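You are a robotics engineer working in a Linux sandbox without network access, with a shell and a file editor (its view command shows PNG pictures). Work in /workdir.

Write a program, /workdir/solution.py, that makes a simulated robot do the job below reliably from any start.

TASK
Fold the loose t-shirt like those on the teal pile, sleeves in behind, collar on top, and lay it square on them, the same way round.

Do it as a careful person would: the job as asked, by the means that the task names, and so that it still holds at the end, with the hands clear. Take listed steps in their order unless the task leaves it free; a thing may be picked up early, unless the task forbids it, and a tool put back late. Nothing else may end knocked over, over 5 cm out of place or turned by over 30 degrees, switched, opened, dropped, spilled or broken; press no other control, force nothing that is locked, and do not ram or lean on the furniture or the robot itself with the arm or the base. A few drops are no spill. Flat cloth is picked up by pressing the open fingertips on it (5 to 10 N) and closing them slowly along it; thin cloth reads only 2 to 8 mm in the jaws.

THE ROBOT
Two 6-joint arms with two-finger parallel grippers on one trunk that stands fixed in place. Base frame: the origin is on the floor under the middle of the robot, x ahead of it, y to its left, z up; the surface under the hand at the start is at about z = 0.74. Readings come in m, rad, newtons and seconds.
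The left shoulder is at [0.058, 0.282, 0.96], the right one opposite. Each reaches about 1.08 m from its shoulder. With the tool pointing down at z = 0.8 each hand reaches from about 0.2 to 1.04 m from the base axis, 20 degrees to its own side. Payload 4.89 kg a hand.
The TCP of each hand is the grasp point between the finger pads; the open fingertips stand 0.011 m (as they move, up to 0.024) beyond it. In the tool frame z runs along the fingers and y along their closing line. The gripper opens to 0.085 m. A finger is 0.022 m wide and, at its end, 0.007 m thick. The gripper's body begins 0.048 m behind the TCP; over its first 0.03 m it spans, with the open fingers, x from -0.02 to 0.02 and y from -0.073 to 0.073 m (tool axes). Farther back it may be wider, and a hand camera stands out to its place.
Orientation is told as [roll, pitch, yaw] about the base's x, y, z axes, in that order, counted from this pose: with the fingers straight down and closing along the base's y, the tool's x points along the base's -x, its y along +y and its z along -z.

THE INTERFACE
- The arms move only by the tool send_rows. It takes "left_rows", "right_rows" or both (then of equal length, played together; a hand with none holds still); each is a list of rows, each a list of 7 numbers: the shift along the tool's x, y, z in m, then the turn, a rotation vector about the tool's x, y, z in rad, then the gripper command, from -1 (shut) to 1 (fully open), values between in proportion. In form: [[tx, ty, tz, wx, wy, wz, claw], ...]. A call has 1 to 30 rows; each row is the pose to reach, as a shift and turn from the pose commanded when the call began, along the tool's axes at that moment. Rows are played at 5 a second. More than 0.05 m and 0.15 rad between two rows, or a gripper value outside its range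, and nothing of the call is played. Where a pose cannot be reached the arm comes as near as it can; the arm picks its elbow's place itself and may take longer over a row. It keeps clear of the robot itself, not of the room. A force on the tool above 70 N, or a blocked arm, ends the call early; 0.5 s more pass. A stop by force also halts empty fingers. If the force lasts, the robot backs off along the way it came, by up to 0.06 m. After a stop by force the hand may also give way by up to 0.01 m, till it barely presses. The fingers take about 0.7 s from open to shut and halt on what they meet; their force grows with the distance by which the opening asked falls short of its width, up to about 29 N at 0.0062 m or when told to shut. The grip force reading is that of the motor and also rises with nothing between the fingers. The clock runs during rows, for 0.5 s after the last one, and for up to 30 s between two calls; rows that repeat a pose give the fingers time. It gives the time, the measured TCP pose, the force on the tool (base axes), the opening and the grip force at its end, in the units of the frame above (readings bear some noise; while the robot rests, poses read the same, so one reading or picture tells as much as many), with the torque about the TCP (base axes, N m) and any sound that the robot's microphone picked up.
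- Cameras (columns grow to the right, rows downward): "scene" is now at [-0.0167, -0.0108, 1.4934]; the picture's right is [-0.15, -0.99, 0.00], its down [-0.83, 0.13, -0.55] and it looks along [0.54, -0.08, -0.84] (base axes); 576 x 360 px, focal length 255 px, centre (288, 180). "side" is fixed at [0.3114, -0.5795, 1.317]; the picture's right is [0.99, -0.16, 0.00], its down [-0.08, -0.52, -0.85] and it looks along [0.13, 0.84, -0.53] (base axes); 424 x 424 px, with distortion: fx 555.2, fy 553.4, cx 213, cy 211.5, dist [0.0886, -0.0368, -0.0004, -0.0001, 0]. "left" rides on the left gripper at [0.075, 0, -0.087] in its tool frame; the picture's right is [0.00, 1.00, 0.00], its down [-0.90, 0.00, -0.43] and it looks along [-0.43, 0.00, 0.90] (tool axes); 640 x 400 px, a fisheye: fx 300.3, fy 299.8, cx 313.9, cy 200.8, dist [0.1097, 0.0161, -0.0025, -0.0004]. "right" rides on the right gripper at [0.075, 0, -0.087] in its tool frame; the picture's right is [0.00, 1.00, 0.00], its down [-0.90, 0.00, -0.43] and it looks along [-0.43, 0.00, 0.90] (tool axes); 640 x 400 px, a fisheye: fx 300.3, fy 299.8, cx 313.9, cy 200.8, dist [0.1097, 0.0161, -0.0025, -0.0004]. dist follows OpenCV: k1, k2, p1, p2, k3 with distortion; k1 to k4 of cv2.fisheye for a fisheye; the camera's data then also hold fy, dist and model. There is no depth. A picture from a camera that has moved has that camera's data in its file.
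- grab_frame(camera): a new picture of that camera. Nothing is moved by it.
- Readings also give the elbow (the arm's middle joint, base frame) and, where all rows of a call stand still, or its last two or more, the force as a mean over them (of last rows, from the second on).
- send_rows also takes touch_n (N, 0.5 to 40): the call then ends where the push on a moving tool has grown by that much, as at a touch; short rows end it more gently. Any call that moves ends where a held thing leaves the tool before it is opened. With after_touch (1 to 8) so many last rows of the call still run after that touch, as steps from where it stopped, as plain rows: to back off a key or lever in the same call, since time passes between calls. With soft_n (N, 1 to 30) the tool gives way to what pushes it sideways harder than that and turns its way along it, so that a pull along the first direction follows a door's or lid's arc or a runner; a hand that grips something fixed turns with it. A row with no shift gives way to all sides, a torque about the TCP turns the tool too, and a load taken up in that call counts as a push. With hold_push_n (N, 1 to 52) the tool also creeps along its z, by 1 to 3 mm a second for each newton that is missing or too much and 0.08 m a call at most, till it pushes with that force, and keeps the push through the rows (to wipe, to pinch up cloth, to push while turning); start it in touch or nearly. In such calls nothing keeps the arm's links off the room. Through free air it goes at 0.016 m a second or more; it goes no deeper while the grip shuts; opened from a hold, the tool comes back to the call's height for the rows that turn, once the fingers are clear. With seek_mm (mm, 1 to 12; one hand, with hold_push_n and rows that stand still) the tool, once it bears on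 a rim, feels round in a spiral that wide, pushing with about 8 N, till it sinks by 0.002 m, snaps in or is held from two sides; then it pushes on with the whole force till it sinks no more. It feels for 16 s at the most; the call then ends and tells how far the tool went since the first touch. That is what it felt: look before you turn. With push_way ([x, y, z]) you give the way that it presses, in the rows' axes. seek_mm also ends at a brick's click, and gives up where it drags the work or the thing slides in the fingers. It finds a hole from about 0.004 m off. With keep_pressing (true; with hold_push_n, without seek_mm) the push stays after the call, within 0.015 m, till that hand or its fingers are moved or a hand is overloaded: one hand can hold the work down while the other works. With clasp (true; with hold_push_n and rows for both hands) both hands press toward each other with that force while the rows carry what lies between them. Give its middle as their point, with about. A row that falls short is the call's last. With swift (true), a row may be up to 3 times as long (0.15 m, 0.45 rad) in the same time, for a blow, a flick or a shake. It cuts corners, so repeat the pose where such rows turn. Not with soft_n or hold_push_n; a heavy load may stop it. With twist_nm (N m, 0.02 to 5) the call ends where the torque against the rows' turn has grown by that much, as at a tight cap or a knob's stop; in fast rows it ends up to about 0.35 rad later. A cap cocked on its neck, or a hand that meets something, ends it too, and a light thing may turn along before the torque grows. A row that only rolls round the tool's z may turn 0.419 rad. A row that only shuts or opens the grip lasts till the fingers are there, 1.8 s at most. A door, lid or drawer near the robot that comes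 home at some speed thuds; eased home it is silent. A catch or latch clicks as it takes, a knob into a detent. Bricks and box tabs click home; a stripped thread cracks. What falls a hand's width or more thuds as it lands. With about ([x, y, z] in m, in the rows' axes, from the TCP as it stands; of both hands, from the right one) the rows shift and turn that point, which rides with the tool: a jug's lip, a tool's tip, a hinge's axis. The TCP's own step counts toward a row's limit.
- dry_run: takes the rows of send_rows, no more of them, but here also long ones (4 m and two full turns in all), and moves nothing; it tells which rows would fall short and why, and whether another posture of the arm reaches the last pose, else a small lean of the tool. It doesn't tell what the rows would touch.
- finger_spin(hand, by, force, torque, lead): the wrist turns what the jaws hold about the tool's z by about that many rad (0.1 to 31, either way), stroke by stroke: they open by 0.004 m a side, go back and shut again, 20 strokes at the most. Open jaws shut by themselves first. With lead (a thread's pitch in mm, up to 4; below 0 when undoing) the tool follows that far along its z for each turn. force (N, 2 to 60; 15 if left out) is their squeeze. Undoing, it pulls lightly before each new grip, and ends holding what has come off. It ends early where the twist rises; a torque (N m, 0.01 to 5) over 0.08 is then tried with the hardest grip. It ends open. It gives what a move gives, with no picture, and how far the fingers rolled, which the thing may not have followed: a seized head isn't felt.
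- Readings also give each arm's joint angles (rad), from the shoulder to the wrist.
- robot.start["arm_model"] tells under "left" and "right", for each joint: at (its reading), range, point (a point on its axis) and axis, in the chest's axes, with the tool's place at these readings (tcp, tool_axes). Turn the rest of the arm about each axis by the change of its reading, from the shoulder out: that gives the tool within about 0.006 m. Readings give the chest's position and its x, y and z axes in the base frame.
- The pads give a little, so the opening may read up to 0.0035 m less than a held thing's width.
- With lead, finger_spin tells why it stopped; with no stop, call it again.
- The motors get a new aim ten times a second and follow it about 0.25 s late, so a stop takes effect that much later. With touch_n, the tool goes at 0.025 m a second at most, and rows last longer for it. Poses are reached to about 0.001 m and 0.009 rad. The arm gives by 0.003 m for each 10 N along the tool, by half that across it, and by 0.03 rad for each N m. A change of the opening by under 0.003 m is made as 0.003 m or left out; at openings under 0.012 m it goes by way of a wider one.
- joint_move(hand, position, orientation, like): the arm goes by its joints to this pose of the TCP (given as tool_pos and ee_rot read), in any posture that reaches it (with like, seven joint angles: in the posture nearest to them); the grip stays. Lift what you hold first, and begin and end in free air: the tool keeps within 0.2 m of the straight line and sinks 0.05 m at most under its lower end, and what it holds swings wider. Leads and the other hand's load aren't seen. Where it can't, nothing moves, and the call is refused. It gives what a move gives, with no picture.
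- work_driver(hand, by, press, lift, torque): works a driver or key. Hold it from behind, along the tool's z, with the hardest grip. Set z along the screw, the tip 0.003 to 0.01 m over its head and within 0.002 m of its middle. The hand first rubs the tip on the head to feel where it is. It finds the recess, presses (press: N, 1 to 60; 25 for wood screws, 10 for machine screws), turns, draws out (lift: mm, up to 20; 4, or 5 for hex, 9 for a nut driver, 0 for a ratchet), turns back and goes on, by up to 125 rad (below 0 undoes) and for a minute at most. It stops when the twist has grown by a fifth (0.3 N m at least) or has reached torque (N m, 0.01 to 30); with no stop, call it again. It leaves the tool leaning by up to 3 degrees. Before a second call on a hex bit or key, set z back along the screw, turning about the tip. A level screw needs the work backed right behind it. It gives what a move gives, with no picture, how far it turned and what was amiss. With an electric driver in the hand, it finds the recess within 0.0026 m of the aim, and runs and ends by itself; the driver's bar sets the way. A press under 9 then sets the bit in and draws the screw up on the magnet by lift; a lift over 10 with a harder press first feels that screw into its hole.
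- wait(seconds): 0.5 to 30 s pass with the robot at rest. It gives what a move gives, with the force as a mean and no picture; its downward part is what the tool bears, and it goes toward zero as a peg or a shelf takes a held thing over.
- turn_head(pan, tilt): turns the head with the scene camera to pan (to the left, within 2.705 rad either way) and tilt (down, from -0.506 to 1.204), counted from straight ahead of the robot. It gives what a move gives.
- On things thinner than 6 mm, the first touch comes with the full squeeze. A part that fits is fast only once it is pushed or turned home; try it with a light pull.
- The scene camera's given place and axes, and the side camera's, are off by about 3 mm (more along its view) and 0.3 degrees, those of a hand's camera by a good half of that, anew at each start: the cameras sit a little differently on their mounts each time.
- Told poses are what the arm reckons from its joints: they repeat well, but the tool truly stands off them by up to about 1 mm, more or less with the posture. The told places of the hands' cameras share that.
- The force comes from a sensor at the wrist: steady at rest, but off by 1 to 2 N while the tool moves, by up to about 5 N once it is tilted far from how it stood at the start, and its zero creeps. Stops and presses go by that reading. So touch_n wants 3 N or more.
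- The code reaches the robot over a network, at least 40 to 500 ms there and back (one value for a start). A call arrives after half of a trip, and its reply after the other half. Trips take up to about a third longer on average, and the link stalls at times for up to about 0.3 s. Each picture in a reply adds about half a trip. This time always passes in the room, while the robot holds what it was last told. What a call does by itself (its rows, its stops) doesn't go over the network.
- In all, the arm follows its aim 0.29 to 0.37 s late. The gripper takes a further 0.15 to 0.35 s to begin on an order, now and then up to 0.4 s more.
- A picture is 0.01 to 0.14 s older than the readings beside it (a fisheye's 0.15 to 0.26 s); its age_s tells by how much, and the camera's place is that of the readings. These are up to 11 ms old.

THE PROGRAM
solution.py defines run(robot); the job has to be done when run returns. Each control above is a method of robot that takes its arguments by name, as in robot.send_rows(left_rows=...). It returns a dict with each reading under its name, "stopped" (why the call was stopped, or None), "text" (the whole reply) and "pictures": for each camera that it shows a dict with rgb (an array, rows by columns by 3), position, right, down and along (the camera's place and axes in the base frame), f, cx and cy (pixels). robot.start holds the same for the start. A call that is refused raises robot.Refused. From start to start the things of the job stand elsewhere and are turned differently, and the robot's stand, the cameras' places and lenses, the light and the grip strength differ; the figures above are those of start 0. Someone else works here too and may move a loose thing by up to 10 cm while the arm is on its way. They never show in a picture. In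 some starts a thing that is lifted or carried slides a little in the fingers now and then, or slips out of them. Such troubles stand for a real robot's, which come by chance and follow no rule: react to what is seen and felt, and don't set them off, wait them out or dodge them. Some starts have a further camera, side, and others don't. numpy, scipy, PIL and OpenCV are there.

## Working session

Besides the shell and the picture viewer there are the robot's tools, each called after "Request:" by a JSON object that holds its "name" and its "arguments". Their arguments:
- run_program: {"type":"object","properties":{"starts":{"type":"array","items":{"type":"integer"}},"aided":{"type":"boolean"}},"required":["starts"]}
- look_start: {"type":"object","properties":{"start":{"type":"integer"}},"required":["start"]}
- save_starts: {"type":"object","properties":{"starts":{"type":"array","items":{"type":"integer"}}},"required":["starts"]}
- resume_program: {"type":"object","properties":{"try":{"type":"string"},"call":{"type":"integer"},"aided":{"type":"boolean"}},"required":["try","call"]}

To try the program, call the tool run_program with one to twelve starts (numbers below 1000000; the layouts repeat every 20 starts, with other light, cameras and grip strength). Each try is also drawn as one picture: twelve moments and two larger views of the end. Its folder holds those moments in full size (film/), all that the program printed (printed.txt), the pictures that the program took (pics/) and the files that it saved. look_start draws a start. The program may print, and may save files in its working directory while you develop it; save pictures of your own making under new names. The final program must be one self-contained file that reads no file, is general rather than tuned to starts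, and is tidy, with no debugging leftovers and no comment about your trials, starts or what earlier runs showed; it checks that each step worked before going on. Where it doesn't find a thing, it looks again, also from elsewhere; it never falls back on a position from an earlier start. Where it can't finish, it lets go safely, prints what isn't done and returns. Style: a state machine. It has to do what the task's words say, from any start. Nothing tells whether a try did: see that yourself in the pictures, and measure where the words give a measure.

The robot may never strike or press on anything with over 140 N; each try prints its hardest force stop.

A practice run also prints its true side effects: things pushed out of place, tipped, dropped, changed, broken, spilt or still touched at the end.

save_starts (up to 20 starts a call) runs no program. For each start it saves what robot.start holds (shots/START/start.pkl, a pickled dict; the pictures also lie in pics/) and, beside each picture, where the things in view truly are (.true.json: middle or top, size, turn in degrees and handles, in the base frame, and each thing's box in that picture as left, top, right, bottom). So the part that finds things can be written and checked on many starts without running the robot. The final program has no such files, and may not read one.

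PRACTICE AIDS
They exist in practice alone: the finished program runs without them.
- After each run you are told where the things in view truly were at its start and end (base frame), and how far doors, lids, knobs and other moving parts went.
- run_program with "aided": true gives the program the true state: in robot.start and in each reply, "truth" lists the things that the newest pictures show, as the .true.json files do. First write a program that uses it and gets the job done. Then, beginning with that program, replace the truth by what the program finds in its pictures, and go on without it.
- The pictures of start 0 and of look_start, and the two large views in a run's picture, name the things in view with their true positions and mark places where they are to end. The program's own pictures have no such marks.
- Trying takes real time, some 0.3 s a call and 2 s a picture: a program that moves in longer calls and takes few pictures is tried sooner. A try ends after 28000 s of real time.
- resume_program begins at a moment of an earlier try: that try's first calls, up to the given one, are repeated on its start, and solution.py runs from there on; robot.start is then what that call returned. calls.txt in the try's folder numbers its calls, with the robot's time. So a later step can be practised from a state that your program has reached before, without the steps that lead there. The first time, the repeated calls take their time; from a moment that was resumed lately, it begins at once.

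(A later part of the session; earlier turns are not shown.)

Request:
{"name": "run_program", "arguments": {"starts": [60,61,62,63,69,71,65,68,73,76,75], "aided": true}}

```text
start 60: the program ran to its end; ended at 156 s after 96 calls; force stops 0; side effects: none; picture: runs/013_start60/film.png
truly, at the start (base frame, m): teal t-shirt middle [0.539, -0.014, 0.742], its own corners (two of the hem, then the upper outer ends) [[0.309, 0.154, 0.742], [0.306, -0.179, 0.742], [0.652, -0.267, 0.743], [0.656, 0.237, 0.743]], the middle of its top edge [0.742, -0.015, 0.742], 100% lying open; folded teal t-shirt middle [0.374, -0.401, 0.771], turned -61.0 degrees; folded teal t-shirt middle [0.376, -0.393, 0.75], turned -63.0 degrees
truly, at the end (base frame, m): teal t-shirt middle [0.364, -0.409, 0.795], its own corners (two of the hem, then the upper outer ends) [[0.429, -0.33, 0.79], [0.46, -0.389, 0.786], [0.396, -0.34, 0.798], [0.424, -0.437, 0.802]], the middle of its top edge [0.457, -0.353, 0.783], 27% lying open; folded teal t-shirt middle [0.372, -0.402, 0.771], turned -61.0 degrees; folded teal t-shirt middle [0.375, -0.393, 0.75], turned -64.0 degrees
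Trouble: injected
Trouble: the shirt lies rumpled
Done: the shirt lies folded on its pile.

start 61: the program ran to its end; ended at 66 s after 48 calls; force stops 0; side effects: none; picture: runs/013_start61/film.png
truly, at the start (base frame, m): teal t-shirt middle [0.506, 0.06, 0.742], its own corners (two of the hem, then the upper outer ends) [[0.255, 0.195, 0.742], [0.298, -0.135, 0.742], [0.653, -0.175, 0.743], [0.587, 0.325, 0.743]], the middle of its top edge [0.707, 0.086, 0.742], 100% lying open; folded teal t-shirt middle [0.366, -0.332, 0.771], turned -118.0 degrees; folded teal t-shirt middle [0.374, -0.329, 0.75], turned -120.0 degrees
truly, at the end (base frame, m): teal t-shirt middle [0.475, 0.009, 0.749], its own corners (two of the hem, then the upper outer ends) [[0.248, 0.082, 0.742], [0.264, -0.106, 0.743], [0.625, -0.153, 0.743], [0.592, 0.071, 0.741]], the middle of its top edge [0.653, 0.013, 0.746], 55% lying open; folded teal t-shirt middle [0.366, -0.332, 0.771], turned -118.0 degrees; folded teal t-shirt middle [0.374, -0.329, 0.75], turned -120.0 degrees
Trouble: injected
Trouble: the shirt lies rumpled
Trouble: the arms cannot reach the way that the cloth has to go
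Trouble: the shirt lies rumpled
Trouble: the arms cannot reach the way that the cloth has to go
Trouble: the shirt lies rumpled
Trouble: the arms cannot reach the way that the cloth has to go
Trouble: the shirt lies rumpled
Not done: folding the shirt and laying it on the pile (the shirt lies rumpled).

start 62: the program ran to its end; ended at 148 s after 89 calls; force stops 0; side effects: none; picture: runs/013_start62/film.png
truly, at the start (base frame, m): teal t-shirt middle [0.512, 0.069, 0.742], its own corners (two of the hem, then the upper outer ends) [[0.251, 0.184, 0.742], [0.321, -0.142, 0.742], [0.676, -0.153, 0.743], [0.571, 0.34, 0.743]], the middle of its top edge [0.71, 0.112, 0.742], 100% lying open; folded teal t-shirt middle [0.492, -0.442, 0.771], turned -99.0 degrees; folded teal t-shirt middle [0.498, -0.437, 0.75], turned -102.0 degrees
truly, at the end (base frame, m): teal t-shirt middle [0.477, 0.177, 0.748], its own corners (two of the hem, then the upper outer ends) [[0.241, 0.147, 0.742], [0.315, -0.003, 0.753], [0.667, 0.103, 0.741], [0.603, 0.134, 0.741]], the middle of its top edge [0.648, 0.242, 0.749], 55% lying open
Trouble: injected
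Trouble: the shirt lies rumpled
Trouble: the shirt lies rumpled
Trouble: the shirt lies rumpled
Trouble: the arms cannot reach the way that the cloth has to go
Trouble: the shirt lies rumpled
Trouble: the arms cannot reach the way that the cloth has to go
Trouble: the shirt lies rumpled
Not done: folding the shirt and laying it on the pile (the shirt lies rumpled).

start 63: the program ran to its end; ended at 213 s after 118 calls; force stops 0; side effects: none; picture: runs/013_start63/film.png
truly, at the start (base frame, m): teal t-shirt middle [0.478, 0.013, 0.742], its own corners (two of the hem, then the upper outer ends) [[0.23, 0.154, 0.742], [0.265, -0.177, 0.742], [0.619, -0.226, 0.743], [0.566, 0.276, 0.743]], the middle of its top edge [0.68, 0.034, 0.742], 100% lying open; folded teal t-shirt middle [0.484, -0.442, 0.771], turned -70.0 degrees; folded teal t-shirt middle [0.487, -0.434, 0.75], turned -72.0 degrees
truly, at the end (base frame, m): teal t-shirt middle [0.466, -0.447, 0.795], its own corners (two of the hem, then the upper outer ends) [[0.524, -0.412, 0.786], [0.57, -0.477, 0.786], [0.502, -0.37, 0.804], [0.526, -0.456, 0.794]], the middle of its top edge [0.573, -0.409, 0.783], 27% lying open; folded teal t-shirt middle [0.483, -0.442, 0.771], turned -70.0 degrees; folded teal t-shirt middle [0.487, -0.434, 0.75], turned -73.0 degrees
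truly, parts that move: brown mailer left inner wall turns from 90 (shut) to 0 (open) degrees: 0 at the start, 0 to 0 on the way, 0 at the end; brown mailer left outer wall turns from 90 (shut) to 0 (open) degrees: -0 at the start, -0 to -0 on the way, -0 at the end; brown mailer left back ear turns from 90 (shut) to 0 (open) degrees: 0 at the start, 0 to 0 on the way, 0 at the end; brown mailer left lid wing turns from 90 (shut) to 0 (open) degrees: 0 at the start, 0 to 0 on the way, 0 at the end
Trouble: injected
Trouble: the shirt lies rumpled
Done: the shirt lies folded on its pile.

start 69: the program ran to its end; ended at 196 s after 111 calls; force stops 0; side effects: none; picture: runs/013_start69/film.png
truly, at the start (base frame, m): teal t-shirt middle [0.511, -0.014, 0.742], its own corners (two of the hem, then the upper outer ends) [[0.264, 0.128, 0.742], [0.298, -0.203, 0.742], [0.651, -0.254, 0.743], [0.6, 0.248, 0.743]], the middle of its top edge [0.713, 0.006, 0.742], 100% lying open; folded teal t-shirt middle [0.51, -0.387, 0.771], turned -112.0 degrees; folded teal t-shirt middle [0.518, -0.384, 0.75], turned -115.0 degrees
truly, at the end (base frame, m): teal t-shirt middle [0.495, -0.384, 0.793], its own corners (two of the hem, then the upper outer ends) [[0.599, -0.375, 0.787], [0.562, -0.462, 0.784], [0.566, -0.365, 0.796], [0.533, -0.427, 0.791]], the middle of its top edge [0.597, -0.434, 0.783], 29% lying open; folded teal t-shirt middle [0.51, -0.387, 0.771], turned -112.0 degrees; folded teal t-shirt middle [0.518, -0.384, 0.75], turned -115.0 degrees
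truly, parts that move: brown mailer left inner wall turns from 90 (shut) to 0 (open) degrees: 0 at the start, 0 to 0 on the way, 0 at the end
Trouble: injected
Trouble: the shirt lies rumpled
Done: the shirt lies folded on its pile.

start 71: the program ran to its end; ended at 167 s after 96 calls; force stops 0; side effects: none; picture: runs/013_start71/film.png
truly, at the start (base frame, m): teal t-shirt middle [0.508, 0.002, 0.742], its own corners (two of the hem, then the upper outer ends) [[0.291, 0.188, 0.742], [0.263, -0.144, 0.742], [0.601, -0.259, 0.743], [0.644, 0.244, 0.743]], the middle of its top edge [0.71, -0.014, 0.742], 100% lying open; folded teal t-shirt middle [0.471, -0.422, 0.771], turned -80.0 degrees; folded teal t-shirt middle [0.476, -0.415, 0.75], turned -82.0 degrees
truly, at the end (base frame, m): teal t-shirt middle [0.458, -0.425, 0.793], its own corners (two of the hem, then the upper outer ends) [[0.544, -0.364, 0.787], [0.561, -0.459, 0.787], [0.504, -0.385, 0.789], [0.513, -0.461, 0.795]], the middle of its top edge [0.565, -0.391, 0.783], 29% lying open; folded teal t-shirt middle [0.47, -0.422, 0.771], turned -80.0 degrees; folded teal t-shirt middle [0.475, -0.415, 0.75], turned -82.0 degrees
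truly, parts that move: brown mailer left inner wall turns from 90 (shut) to 0 (open) degrees: 0 at the start, 0 to 0 on the way, 0 at the end; brown mailer left wall top turns from 90 (shut) to 0 (open) degrees: 0 at the start, 0 to 0 on the way, 0 at the end; brown mailer left outer wall turns from 90 (shut) to 0 (open) degrees: -0 at the start, -0 to -0 on the way, -0 at the end; brown mailer left back ear turns from 90 (shut) to 0 (open) degrees: 0 at the start, 0 to 0 on the way, 0 at the end; brown mailer left lid wing turns from 90 (shut) to 0 (open) degrees: 0 at the start, 0 to 0 on the way, 0 at the end
Trouble: injected
Trouble: the shirt lies rumpled
Done: the shirt lies folded on its pile.

start 65: the program ran to its end; ended at 144 s after 106 calls; force stops 0; side effects: none; picture: runs/013_start65/film.png
truly, at the start (base frame, m): teal t-shirt middle [0.497, 0.13, 0.742], its own corners (two of the hem, then the upper outer ends) [[0.283, 0.319, 0.742], [0.25, -0.013, 0.742], [0.585, -0.131, 0.743], [0.636, 0.37, 0.743]], the middle of its top edge [0.699, 0.111, 0.742], 100% lying open; folded teal t-shirt middle [0.459, -0.355, 0.771], turned -56.0 degrees; folded teal t-shirt middle [0.461, -0.347, 0.75], turned -59.0 degrees
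truly, at the end (base frame, m): teal t-shirt middle [0.496, 0.126, 0.745], its own corners (two of the hem, then the upper outer ends) [[0.28, 0.218, 0.742], [0.25, 0.022, 0.743], [0.583, -0.104, 0.743], [0.608, 0.098, 0.741]], the middle of its top edge [0.698, 0.136, 0.742], 77% lying open
Trouble: the shirt has been moved
Trouble: the shirt has been moved
Trouble: the shirt has been moved
Trouble: the shirt has been moved
Trouble: the shirt has been moved
Trouble: the shirt has been moved
Trouble: the shirt has been moved
Trouble: the shirt has been moved
Not done: folding the shirt and laying it on the pile (the shirt has been moved).

start 68: the program ran to its end; ended at 190 s after 86 calls; force stops 0; side effects: none; picture: runs/013_start68/film.png
truly, at the start (base frame, m): teal t-shirt middle [0.534, 0.049, 0.742], its own corners (two of the hem, then the upper outer ends) [[0.277, 0.172, 0.742], [0.335, -0.155, 0.742], [0.691, -0.179, 0.743], [0.603, 0.318, 0.743]], the middle of its top edge [0.734, 0.085, 0.742], 100% lying open; folded teal t-shirt middle [0.41, -0.376, 0.771], turned -65.0 degrees; folded teal t-shirt middle [0.413, -0.368, 0.75], turned -67.0 degrees
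truly, at the end (base frame, m): teal t-shirt middle [0.392, -0.384, 0.795], its own corners (two of the hem, then the upper outer ends) [[0.451, -0.3, 0.789], [0.467, -0.372, 0.788], [0.413, -0.314, 0.806], [0.438, -0.364, 0.787]], the middle of its top edge [0.494, -0.339, 0.783], 29% lying open; folded teal t-shirt middle [0.41, -0.376, 0.771], turned -65.0 degrees; folded teal t-shirt middle [0.412, -0.368, 0.75], turned -67.0 degrees
truly, parts that move: brown mailer left inner wall turns from 90 (shut) to 0 (open) degrees: 0 at the start, 0 to 0 on the way, 0 at the end
Done: the shirt lies folded on its pile.

start 73: the program ran to its end; ended at 120 s after 74 calls; force stops 0; side effects: none; picture: runs/013_start73/film.png
truly, at the start (base frame, m): teal t-shirt middle [0.481, 0.11, 0.742], its own corners (two of the hem, then the upper outer ends) [[0.26, 0.29, 0.742], [0.24, -0.043, 0.742], [0.581, -0.149, 0.743], [0.611, 0.355, 0.743]], the middle of its top edge [0.684, 0.098, 0.742], 100% lying open; folded teal t-shirt middle [0.522, -0.348, 0.771], turned -72.0 degrees; folded teal t-shirt middle [0.525, -0.341, 0.75], turned -75.0 degrees
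truly, at the end (base frame, m): teal t-shirt middle [0.545, -0.344, 0.793], its own corners (two of the hem, then the upper outer ends) [[0.628, -0.263, 0.782], [0.641, -0.354, 0.792], [0.586, -0.281, 0.797], [0.595, -0.322, 0.786]], the middle of its top edge [0.65, -0.313, 0.777], 29% lying open; folded teal t-shirt middle [0.522, -0.348, 0.771], turned -72.0 degrees; folded teal t-shirt middle [0.525, -0.341, 0.75], turned -75.0 degrees
Done: the shirt lies folded on its pile.

start 76: the program ran to its end; ended at 120 s after 74 calls; force stops 0; side effects: none; picture: runs/013_start76/film.png
truly, at the start (base frame, m): teal t-shirt middle [0.545, 0.063, 0.742], its own corners (two of the hem, then the upper outer ends) [[0.305, 0.217, 0.742], [0.323, -0.116, 0.742], [0.674, -0.182, 0.743], [0.646, 0.322, 0.743]], the middle of its top edge [0.748, 0.075, 0.742], 100% lying open; folded teal t-shirt middle [0.516, -0.314, 0.771], turned -105.0 degrees; folded teal t-shirt middle [0.523, -0.31, 0.75], turned -107.0 degrees
truly, at the end (base frame, m): teal t-shirt middle [0.508, -0.27, 0.789], its own corners (two of the hem, then the upper outer ends) [[0.602, -0.254, 0.786], [0.587, -0.331, 0.786], [0.56, -0.222, 0.793], [0.562, -0.312, 0.797]], the middle of its top edge [0.625, -0.288, 0.784], 28% lying open; folded teal t-shirt middle [0.514, -0.314, 0.771], turned -105.0 degrees; folded teal t-shirt middle [0.522, -0.31, 0.75], turned -107.0 degrees
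Done: the shirt lies folded on its pile.

start 75: the program ran to its end; ended at 135 s after 74 calls; force stops 0; side effects: none; picture: runs/013_start75/film.png
truly, at the start (base frame, m): teal t-shirt middle [0.504, 0.043, 0.742], its own corners (two of the hem, then the upper outer ends) [[0.266, 0.201, 0.742], [0.279, -0.132, 0.742], [0.628, -0.204, 0.743], [0.609, 0.3, 0.743]], the middle of its top edge [0.707, 0.051, 0.742], 100% lying open; folded teal t-shirt middle [0.562, -0.34, 0.771], turned -61.0 degrees; folded teal t-shirt middle [0.564, -0.332, 0.75], turned -64.0 degrees
truly, at the end (base frame, m): teal t-shirt middle [0.52, -0.387, 0.788], its own corners (two of the hem, then the upper outer ends) [[0.579, -0.33, 0.786], [0.604, -0.388, 0.786], [0.535, -0.315, 0.804], [0.587, -0.392, 0.798]], the middle of its top edge [0.617, -0.331, 0.783], 26% lying open; folded teal t-shirt middle [0.562, -0.34, 0.771], turned -61.0 degrees; folded teal t-shirt middle [0.564, -0.332, 0.75], turned -64.0 degrees
truly, parts that move: brown mailer left inner wall turns from 90 (shut) to 0 (open) degrees: 0 at the start, 0 to 0 on the way, 0 at the end; brown mailer left wall top turns from 90 (shut) to 0 (open) degrees: 0 at the start, 0 to 0 on the way, 0 at the end; brown mailer left outer wall turns from 90 (shut) to 0 (open) degrees: -0 at the start, -0 to -0 on the way, -0 at the end; brown mailer left back ear turns from 90 (shut) to 0 (open) degrees: 0 at the start, 0 to 0 on the way, 0 at the end; brown mailer left lid wing turns from 90 (shut) to 0 (open) degrees: 0 at the start, 0 to 0 on the way, 0 at the end; brown mailer left front ear turns from 90 (shut) to 0 (open) degrees: -0 at the start, -0 to -0 on the way, -0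 at the end
Done: the shirt lies folded on its pile.
```

```bash
cd /workdir; cat dev/mk.sh; wc -l dev/p_*.py; cat dev/p_head.py dev/p_see.py
```

```text
cd /workdir
if [ -n "$1" ]; then cat dev/p_head.py dev/p_see.py dev/p_move.py dev/p_job.py dev/p_dev.py dev/$1.py > solution.py; else cat dev/p_head.py dev/p_see.py dev/p_move.py dev/p_job.py > solution.py; fi
python3 -m py_compile solution.py; python3 -m pyflakes solution.py 2>/dev/null; rm -rf __pycache__
   70 dev/p_dev.py
   56 dev/p_head.py
  328 dev/p_job.py
  143 dev/p_move.py
  221 dev/p_see.py
  818 total
"""Folds the loose t-shirt and lays it on its pile.

The shirt stays face up. Both hands pinch it on a fold line and lift till the side hangs, then lay it
down again so that side and sleeve end up underneath; the other side follows. The strip is pinched across
its middle, hangs doubled, and is laid on the pile from the collar end to the fold.
"""
from collections import namedtuple

import cv2
import numpy as np
from scipy import ndimage, optimize
from scipy.spatial import cKDTree
from scipy.spatial.transform import Rotation

HANDS = ("left", "right")
SIDE = {"left": 1, "right": -1}
TABLE = 0.74
FINGER = 0.024  # from the TCP to the shut fingertips
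OPEN = 0.085
EMPTY = 0.0015  # shut jaws that read less hold nothing
POINTING_DOWN = Rotation.from_matrix(np.diag([-1.0, 1.0, -1.0]))

LOOK_HEIGHT = 0.285
CARRY_HEIGHT = 0.29
HEADROOM = np.array([0.64, 0.2])  # a raised pair of hands stays within this x and y, clear of shelf and wall
PINCH_INSET = 0.022  # from hem and shoulder to the pinches on a side's fold line
MAX_STRAY = 0.024  # an outline that strays farther from what it should be is rumpled
MAX_TROUBLES = 8

CELL = 0.002
GRID = np.stack(np.meshgrid(np.arange(0.10, 1.06, CELL), np.arange(-0.72, 0.70, CELL), indexing="ij"), -1)

# A pinch: the opening that it starts from, its push (N), and the least thickness with all layers caught.
Pinch = namedtuple("Pinch", "opening push thickness")
OPEN_SIDE = Pinch(0.033, 7, 0.0035)
FOLDED_SIDE = Pinch(0.045, 9, 0.0035)
STRIP = Pinch(0.065, 10, 0.0055)

# Ways of a pinched side line: (outward from where it lay, height, share of the outward lean).
TUCK_LIFT = ((-0.01, 0.03, 0), (-0.06, 0.11, 0))
FULL_LIFT = ((-0.01, 0.03, 0), (-0.12, 0.22, 0), (-0.28, 0.36, 0), (-0.27, 0.31, 0))
TUCK_DOWN = ((-0.15, 0.17, 0), (-0.13, 0.14, 0), (-0.07, 0.07, 0.5), (-0.03, 0.03, 1))

# Ways over the pile: (ahead of where the fold is let go, height over the pile, share of the far leans).
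LAY_DOWN = ((0.255, 0.255, 1), (0.25, 0.21, 1), (0.18, 0.155, 0.7), (0.092, 0.085, 0.3), (0.032, 0.038, 0), (0, 0.018, 0))
LAY_AWAY = ((0.008, 0.058, 0), (0.08, 0.115, 0.25), (0.16, 0.19, 0.7))

# Leans of a pair of hands (see pair) to choose from at the far and the near end of the pile.
FAR_LEANS = ((0.2, 0.2, 0.1, 0.1), (0.5, 0.2, 0.15, 0.05), (0.8, 0.2, 0.15, 0), (0.8, 0.2, 0.3, 0), (0.8, 0.3, 0.55, 0),
             (0.5, 0.5, 0.15, 0.05), (0.8, 0.6, 0.3, 0), (0.9, 0.6, 0.6, 0))
NEAR_LEANS = ((0, 0, 0.1, 0.1), (-0.1, -0.2, 0.15, 0.1), (-0.25, -0.3, 0.15, 0.15), (-0.2, -0.4, 0.3, 0),
              (-0.4, -0.4, 0.15, 0.1), (-0.2, -0.55, 0.3, 0), (-0.4, -0.55, 0.3, 0), (0.3, 0, 0.15, 0.1),
              (0.3, -0.3, 0.45, 0), (-0.55, -0.55, 0.45, 0))

# A folded shirt or a pile of them: the frame in its middle, its size, and a picture of it from above.
Stack = namedtuple("Stack", "frame length width height pic")


class Frame:
    """A frame on the table: 'along' runs from hem to collar, 'across' to the left."""

    def __init__(self, origin, yaw):
        self.origin, self.yaw = np.asarray(origin, float), float(yaw)
        self.u = np.array([np.cos(yaw), np.sin(yaw)])
        self.v = np.array([-np.sin(yaw), np.cos(yaw)])

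    def at(self, along, across):
        return self.origin + along * self.u + across * self.v

    def world(self, local):
        return self.origin + np.asarray(local) @ np.array([self.u, self.v])

    def local(self, points):
        return (np.asarray(points) - self.origin) @ np.array([self.u, self.v]).T

    def moved(self, along, across, turn=0.0):
        return Frame(self.at(along, across), self.yaw + turn)


def project(pic, points):
    """Pixel positions of base-frame points; far outside the picture if behind it."""
    d = np.asarray(points, float) - pic["position"]
    depth = d @ pic["along"]
    front = depth > 0.01
    depth = np.maximum(depth, 0.01)
    a, b = d @ pic["right"] / depth, d @ pic["down"] / depth
    if pic.get("model") == "fisheye":
        r = np.maximum(np.hypot(a, b), 1e-9)
        t = np.arctan(r)
        scale = t * (1 + sum(k * t ** (2 * i + 2) for i, k in enumerate(pic["dist"]))) / r
        a, b = a * scale, b * scale
    pixels = np.stack([pic["f"] * a + pic["cx"], pic.get("fy", pic["f"]) * b + pic["cy"]], -1)
    return np.where(front[..., None], pixels, -1e4).astype(np.float32)


def resample(pic, image, xy, z):
    uv = project(pic, np.concatenate([xy, np.full(xy.shape[:-1] + (1,), z)], -1))
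    return cv2.remap(image.astype(np.float32), uv[..., 0], uv[..., 1], cv2.INTER_LINEAR)


def tealness(pic):
    """Above zero on teal cloth, below zero elsewhere."""
    rgb = cv2.GaussianBlur(pic["rgb"].astype(np.float32), (0, 0), 0.8)
    r, g, b = np.moveaxis(rgb, -1, 0)
    pale = (np.abs(g - r) < 0.15 * g) & (b > 0.7 * g) & (g > 70)
    white = np.median(rgb[pale] / g[pale][:, None], 0) if pale.sum() > 500 else np.array([1.06, 1.0, 0.9])
    r, b = r / white[0], b / white[2]
    saturation, blueness = (g - r) / (g + r + 12), (b - g) / (g + r + 12)
    return np.minimum(saturation - 0.11, 3 * (0.42 * saturation - blueness))


def free_view(pic, pose):
    """The pixels of a picture that the camera's own gripper does not cover."""
    free = np.zeros(pic["rgb"].shape[:2], np.uint8)
    free[3:-3, 3:-3] = 1
    if pose is not None:
        position, rotation = pose
        section = [(x * w, y * h, z) for z, w, h in ((0.026, 0.013, 0.056), (-0.03, 0.024, 0.08), (-0.07, 0.03, 0.08))
                   for x in (-1, 1) for y in np.linspace(-1, 1, 7)]
        hull = cv2.convexHull(project(pic, position + rotation.apply(section)).astype(np.int32))
        cv2.fillConvexPoly(free, hull, 0)
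    return free


def area(mask):
    return mask.sum() * CELL ** 2


def middle(mask):
    return GRID[mask].mean(0)


class TopView:
    """Pictures merged into one map of the cloth, as seen from above at height z."""

    def __init__(self, shots, z):
        total, weight = np.zeros(GRID.shape[:2]), np.zeros(GRID.shape[:2])
        for pic, pose in shots:
            distance = np.hypot(np.linalg.norm(GRID - pic["position"][:2], axis=-1), pic["position"][2] - z)
            w = (resample(pic, free_view(pic, pose), GRID, z) > 0.99) / distance ** 8
            total += w * np.clip(resample(pic, tealness(pic), GRID, z), -0.1, 0.1)
            weight += w
        self.known = weight > 0
        cloth = ndimage.binary_opening(total > 0, iterations=2)
        self.cloth = ndimage.binary_fill_holes(cloth)

    def pieces(self):
        """Masks of the separate pieces of cloth, the largest first; touching ones are split."""
        depth = ndimage.distance_transform_edt(self.cloth) * CELL
        cores, count = ndimage.label(depth > 0.028)
        if not count:
            return []
        _, nearest = ndimage.distance_transform_edt(cores == 0, return_indices=True)
        owner = cores[tuple(nearest)] * self.cloth
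        found = []
        for k in range(1, count + 1):
            parts, _ = ndimage.label(owner == k)
            found.append(parts == parts[cores == k][0])
        return sorted((m for m in found if area(m) > 0.012), key=area, reverse=True)

    def nearest(self, point, within):
        """The piece whose middle is nearest to a point, or None."""
        close = [m for m in self.pieces() if np.linalg.norm(middle(m) - point) < within]
        return min(close, key=lambda m: np.linalg.norm(middle(m) - point), default=None)

    def outline(self, mask):
        """The points of a piece's border that were really seen to be its edge."""
        border = mask & ~ndimage.binary_erosion(self.cloth)
        return GRID[border & ndimage.binary_erosion(self.known, iterations=2)]

    def whole(self, mask):
        return not (ndimage.binary_dilation(mask, iterations=2) & ~self.known).any()


def mirror_frame(mask, outline):
    """The frame on a flat t-shirt's mirror axis with its origin on the hem, and the mean mismatch."""
    centre, tree = middle(mask), cKDTree(outline)

    def mismatch(p):
        frame = Frame(centre, p[0]).moved(0, p[1])
        return np.minimum(tree.query(frame.world(frame.local(outline[::4]) * [1, -1]))[0], 0.03).mean()

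    first = min(np.radians(np.arange(-90, 90, 3)), key=lambda yaw: mismatch([yaw, 0]))
    best = optimize.minimize(mismatch, [first, 0], method="Nelder-Mead",
                             options={"initial_simplex": [[first, 0], [first + 0.03, 0], [first, 0.005]], "xatol": 3e-4})
    frame = Frame(centre, best.x[0]).moved(0, best.x[1])
    points = frame.local(outline)
    if points[np.argmax(np.abs(points[:, 1])), 0] < 0:
        frame, points = frame.moved(0, 0, np.pi), -points
    hem = points[(points[:, 0] < 0) & (np.abs(points[:, 1]) < 0.1), 0]
    return frame.moved(np.median(hem), 0), best.fun


def box_of(mask, outline, yaw):
    """The rectangle through a piece's two long sides, near a given yaw: frame in its middle, length, width."""
    frame = Frame(middle(mask), yaw)
    for _ in range(3):
        points = frame.local(outline)
        low, high = points[:, 0].min(), points[:, 0].max()
        inner = np.abs(points[:, 0] - (low + high) / 2) < 0.33 * (high - low)
        sides = [np.polyfit(*points[inner & (sign * points[:, 1] > 0)].T, 1) for sign in (1, -1)]
        slope, offset = np.mean(sides, 0)
        frame = frame.moved(0, offset, np.arctan(slope))
    along = frame.local(outline)[:, 0]
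    low, high = np.percentile(along, [1, 99.5])
    return frame.moved((low + high) / 2, 0), high - low, sides[0][1] - sides[1][1]


def collar_yaw(mask):
    """The direction of the side of a folded shirt's bounding box that has the neck's notch."""
    points = GRID[mask]
    centre, _, angle = cv2.minAreaRect(points.astype(np.float32))

    def notch(yaw):
        along, across = Frame(centre, yaw).local(points).T
        reach = [along[(across > a) & (across < b)].max(initial=0)
                 for a, b in ((-0.07, -0.03), (-0.012, 0.012), (0.03, 0.07))]
        return min(reach[0], reach[2]) - reach[1]

    yaw = max(np.radians(angle + 90 * np.arange(4)), key=notch)
    return np.arctan2(np.sin(yaw), np.cos(yaw))


def register(model, frame, outline):
    """Shifts and turns a frame till the model points, given in it, lie on an outline; also gives their distances."""
    tree = cKDTree(outline)
    for scale in np.geomspace(0.04, 0.004, 60):
        distances, index = tree.query(frame.world(model))
        weights, seen = 1 / (1 + (distances / scale) ** 2), frame.local(outline[index])
        pivot, goal = np.average(model, 0, weights), np.average(seen, 0, weights)
        spread = (weights[:, None] * (model - pivot)).T @ (seen - goal)
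        frame = frame.moved(*goal, np.arctan2(spread[0, 1] - spread[1, 0], np.trace(spread))).moved(*-pivot)
    return frame, tree.query(frame.world(model))[0]


def top_height(shots, frame):
    """The height over the table at which two pictures of a folded shirt's middle agree best."""
    patch = frame.world(np.stack(np.meshgrid(*2 * [np.arange(-0.06, 0.06, CELL / 2)]), -1))

    def agreement(height):
        views = [resample(pic, pic["rgb"][..., 0], patch, TABLE + height).ravel() for pic, _ in shots]
        return np.corrcoef(views)[0, 1]

    return max(np.arange(0.0, 0.16, 0.001), key=agreement)


def match(model, yaw, outline):
    """The frame that lays a model on a whole outline, and how far the outline strays from it."""
    frame, _ = register(model, Frame(outline.mean(0), yaw).moved(*-model.mean(0)), outline)
    return frame, np.percentile(cKDTree(frame.world(model)).query(outline)[0], 98)


def changed_area(before, after, spots, radius):
    """The area around some spots, close to the cloth's earlier border, that has turned from cloth to table or back."""
    from_border = CELL * (ndimage.distance_transform_edt(before.cloth) + ndimage.distance_transform_edt(~before.cloth))
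    around = np.min([np.linalg.norm(GRID - spot, axis=-1) for spot in spots], 0) < radius
    compared = around & before.known & after.known & (from_border > 0.009) & (from_border < 0.03)
    return area(ndimage.binary_opening(compared & (before.cloth != after.cloth)))


def teal_patch(pic, frame, along, across, z):
    """The cloth in a rectangle of a frame, seen from above."""
    local = np.stack(np.meshgrid(np.arange(*along, CELL), np.arange(*across, CELL), indexing="ij"), -1)
    return resample(pic, np.clip(tealness(pic), -0.05, 0.05) + 0.05, frame.world(local), z)


def follow(earlier, frame, z, pic):
    """Where the pile that an earlier picture showed at a frame lies in a new one, and how well the two agree."""
    along, across, reach = np.array([-0.135, 0.06]), np.array([-0.11, 0.11]), np.array([-0.13, 0.13])
    template = teal_patch(earlier, frame, along, across, z)
    found = []
    for turn in np.arange(-0.5, 0.51, 0.02):
        turned = frame.moved(0, 0, turn)
        scores = cv2.matchTemplate(teal_patch(pic, turned, along + reach, across + reach, z), template, cv2.TM_CCOEFF_NORMED)
        shift = np.array(np.unravel_index(scores.argmax(), scores.shape)) * CELL + reach[0]
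        found.append((turned.moved(*shift), scores.max()))
    return max(found, key=lambda f: f[1])
```

```bash
cd /workdir; cat dev/p_move.py
```

```text
class Trouble(Exception):
    """A step did not work out."""


class Slip(Trouble):
    """The robot has felt cloth leave a hand."""


def tool_pose(xy, height, yaw, lean=(0.0, 0.0)):
    """The TCP pose with the shut fingertips at a height over the table; lean is where the wrist tips to (rad)."""
    rotation = Rotation.from_rotvec([-lean[1], lean[0], 0]) * Rotation.from_euler("z", yaw) * POINTING_DOWN
    return np.array([xy[0], xy[1], TABLE + height]) - rotation.apply([0, 0, FINGER]), rotation


def pair(frame, apart, height, leans=(0, 0, 0, 0)):
    """Both hands on either side of a frame's origin, closing along it.

    The leans are: backward for the left and the right hand, then outward for the two.
    """
    return {h: tool_pose(frame.at(0, SIDE[h] * apart), height, frame.yaw - SIDE[h] * np.pi / 2,
                         -back * frame.u + SIDE[h] * out * frame.v)
            for h, back, out in zip(HANDS, leans[:2], leans[2:])}


class Hands:
    """Both arms, moved through stations: dicts that give each moving hand's pose."""

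    def __init__(self, robot):
        self.robot, self.reply, self.settled = robot, robot.start, True
        self.opening = {h: self.width(h) for h in HANDS}

    def pose(self, hand):
        return (np.array(self.reply[hand + "_tool_pos"], float),
                Rotation.from_euler("xyz", self.reply[hand + "_ee_rot"]) * POINTING_DOWN)

    def tip(self, hand):
        """The place of the shut fingertips, with their height counted from the table."""
        position, rotation = self.pose(hand)
        return position + rotation.apply([0, 0, FINGER]) - [0, 0, TABLE]

    def width(self, hand):
        return self.reply[hand + "_grip_width"]

    def rows(self, hand, poses):
        position, rotation = self.pose(hand)
        back, claw = rotation.inv(), float(np.clip(2 * self.opening[hand] / OPEN - 1, -1, 1))
        return [[*back.apply(p - position).tolist(), *(back * r).as_rotvec().tolist(), claw] for p, r in poses]

    def send(self, rows, **options):
        self.reply = self.robot.send_rows(**{h + "_rows": r for h, r in rows.items()}, **options)
        self.settled = False
        stopped = self.reply["stopped"]
        if stopped:
            raise (Slip if "left the tool" in stopped else Trouble)(stopped)

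    def track(self, stations, step):
        """Poses on straight lines through the stations, at most a step apart."""
        hands = list(stations[0])
        last, track = {h: self.pose(h) for h in hands}, []
        for station in stations:
            shifts = {h: station[h][0] - last[h][0] for h in hands}
            turns = {h: (last[h][1].inv() * station[h][1]).as_rotvec() for h in hands}
            count = 1 + int(max(max(np.linalg.norm(shifts[h]) / step, np.linalg.norm(turns[h]) / 0.13) for h in hands))
            track += [{h: (last[h][0] + t * shifts[h], last[h][1] * Rotation.from_rotvec(t * turns[h])) for h in hands}
                      for t in np.arange(1, count + 1) / count]
            last = station
        return track

    def distance(self, station):
        return max(np.linalg.norm(self.pose(h)[0] - station[h][0]) for h in station)

    def move(self, stations, step=0.045, opening=None, exact=True):
        """Runs through the stations; falling short of them is a trouble only if exact."""
        track = self.track(stations, step)
        if opening is not None:
            self.opening.update({h: opening for h in stations[0]})
        while track:
            part, track = track[:30], track[30:]
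            try:
                self.send({h: self.rows(h, [poses[h] for poses in part]) for h in part[0]})
            except Slip:
                if any(self.opening[h] == 0 and self.width(h) < EMPTY for h in part[0]):
                    raise
                reached = int(np.argmin([self.distance(poses) for poses in part]))
                track = (self.track(part[reached + 1:], step) if part[reached + 1:] else []) + track
                continue
            if self.distance(part[-1]) > 0.012:
                if exact:
                    raise Trouble("an arm fell short of its goal")
                return

    def to_height(self, heights, **options):
        """Moves hands straight up or down."""
        self.move([{h: (self.pose(h)[0] + [0, 0, height - self.tip(h)[2]], self.pose(h)[1])
                    for h, height in heights.items()}], exact=False, **options)

    def in_reach(self, stations):
        rows = {h + "_rows": self.rows(h, [station[h] for station in stations]) for h in stations[0]}
        try:
            return "fall short" not in self.robot.dry_run(**rows)["text"]
        except self.robot.Refused:
            return False

    def choose(self, options, route):
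        """The first of some options whose route the arms can run."""
        for option in options:
            if self.in_reach(route(option)):
                return option
        raise Trouble("the arms cannot reach the way that the cloth has to go")

    def jaws(self, openings, **options):
        """Works the fingers of both hands on the spot."""
        self.opening = {h: openings[-1] for h in HANDS}
        self.send({h: [[0, 0, 0, 0, 0, 0, float(2 * w / OPEN - 1)] for w in openings] for h in HANDS}, **options)

    def shut(self, push):
        """Closes both hands slowly while their fingertips press on the cloth."""
        for _ in range(4):
            start = max(self.width(h) for h in HANDS)
            try:
                return self.jaws([*np.arange(0.012, start - 0.004, 0.007)[::-1], 0], hold_push_n=push)
            except Slip:
                pass

    def thickness(self):
        """The thinner of the two pinches, with the give of cloth and pads under the grip allowed for."""
        return min(self.width(h) + 3e-5 * self.reply[h + "_grip_force"] for h in HANDS)

    def carry(self, stations, step):
        """Moves with cloth in both hands and checks that it is still there."""
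        self.move(stations, step)
        if min(self.width(h) for h in HANDS) < EMPTY:
            raise Slip("the cloth slipped out of the fingers")

    def shot(self, camera):
        """A picture taken at rest, with the pose of the gripper that the camera rides on."""
        if not self.settled:
            self.reply, self.settled = self.robot.wait(seconds=0.5), True
        pic = dict(self.robot.grab_frame(camera=camera)["pictures"][camera])
        pic.update({key: np.asarray(pic[key], float) for key in ("position", "right", "down", "along")})
        return pic, self.pose(camera) if camera in HANDS else None
```

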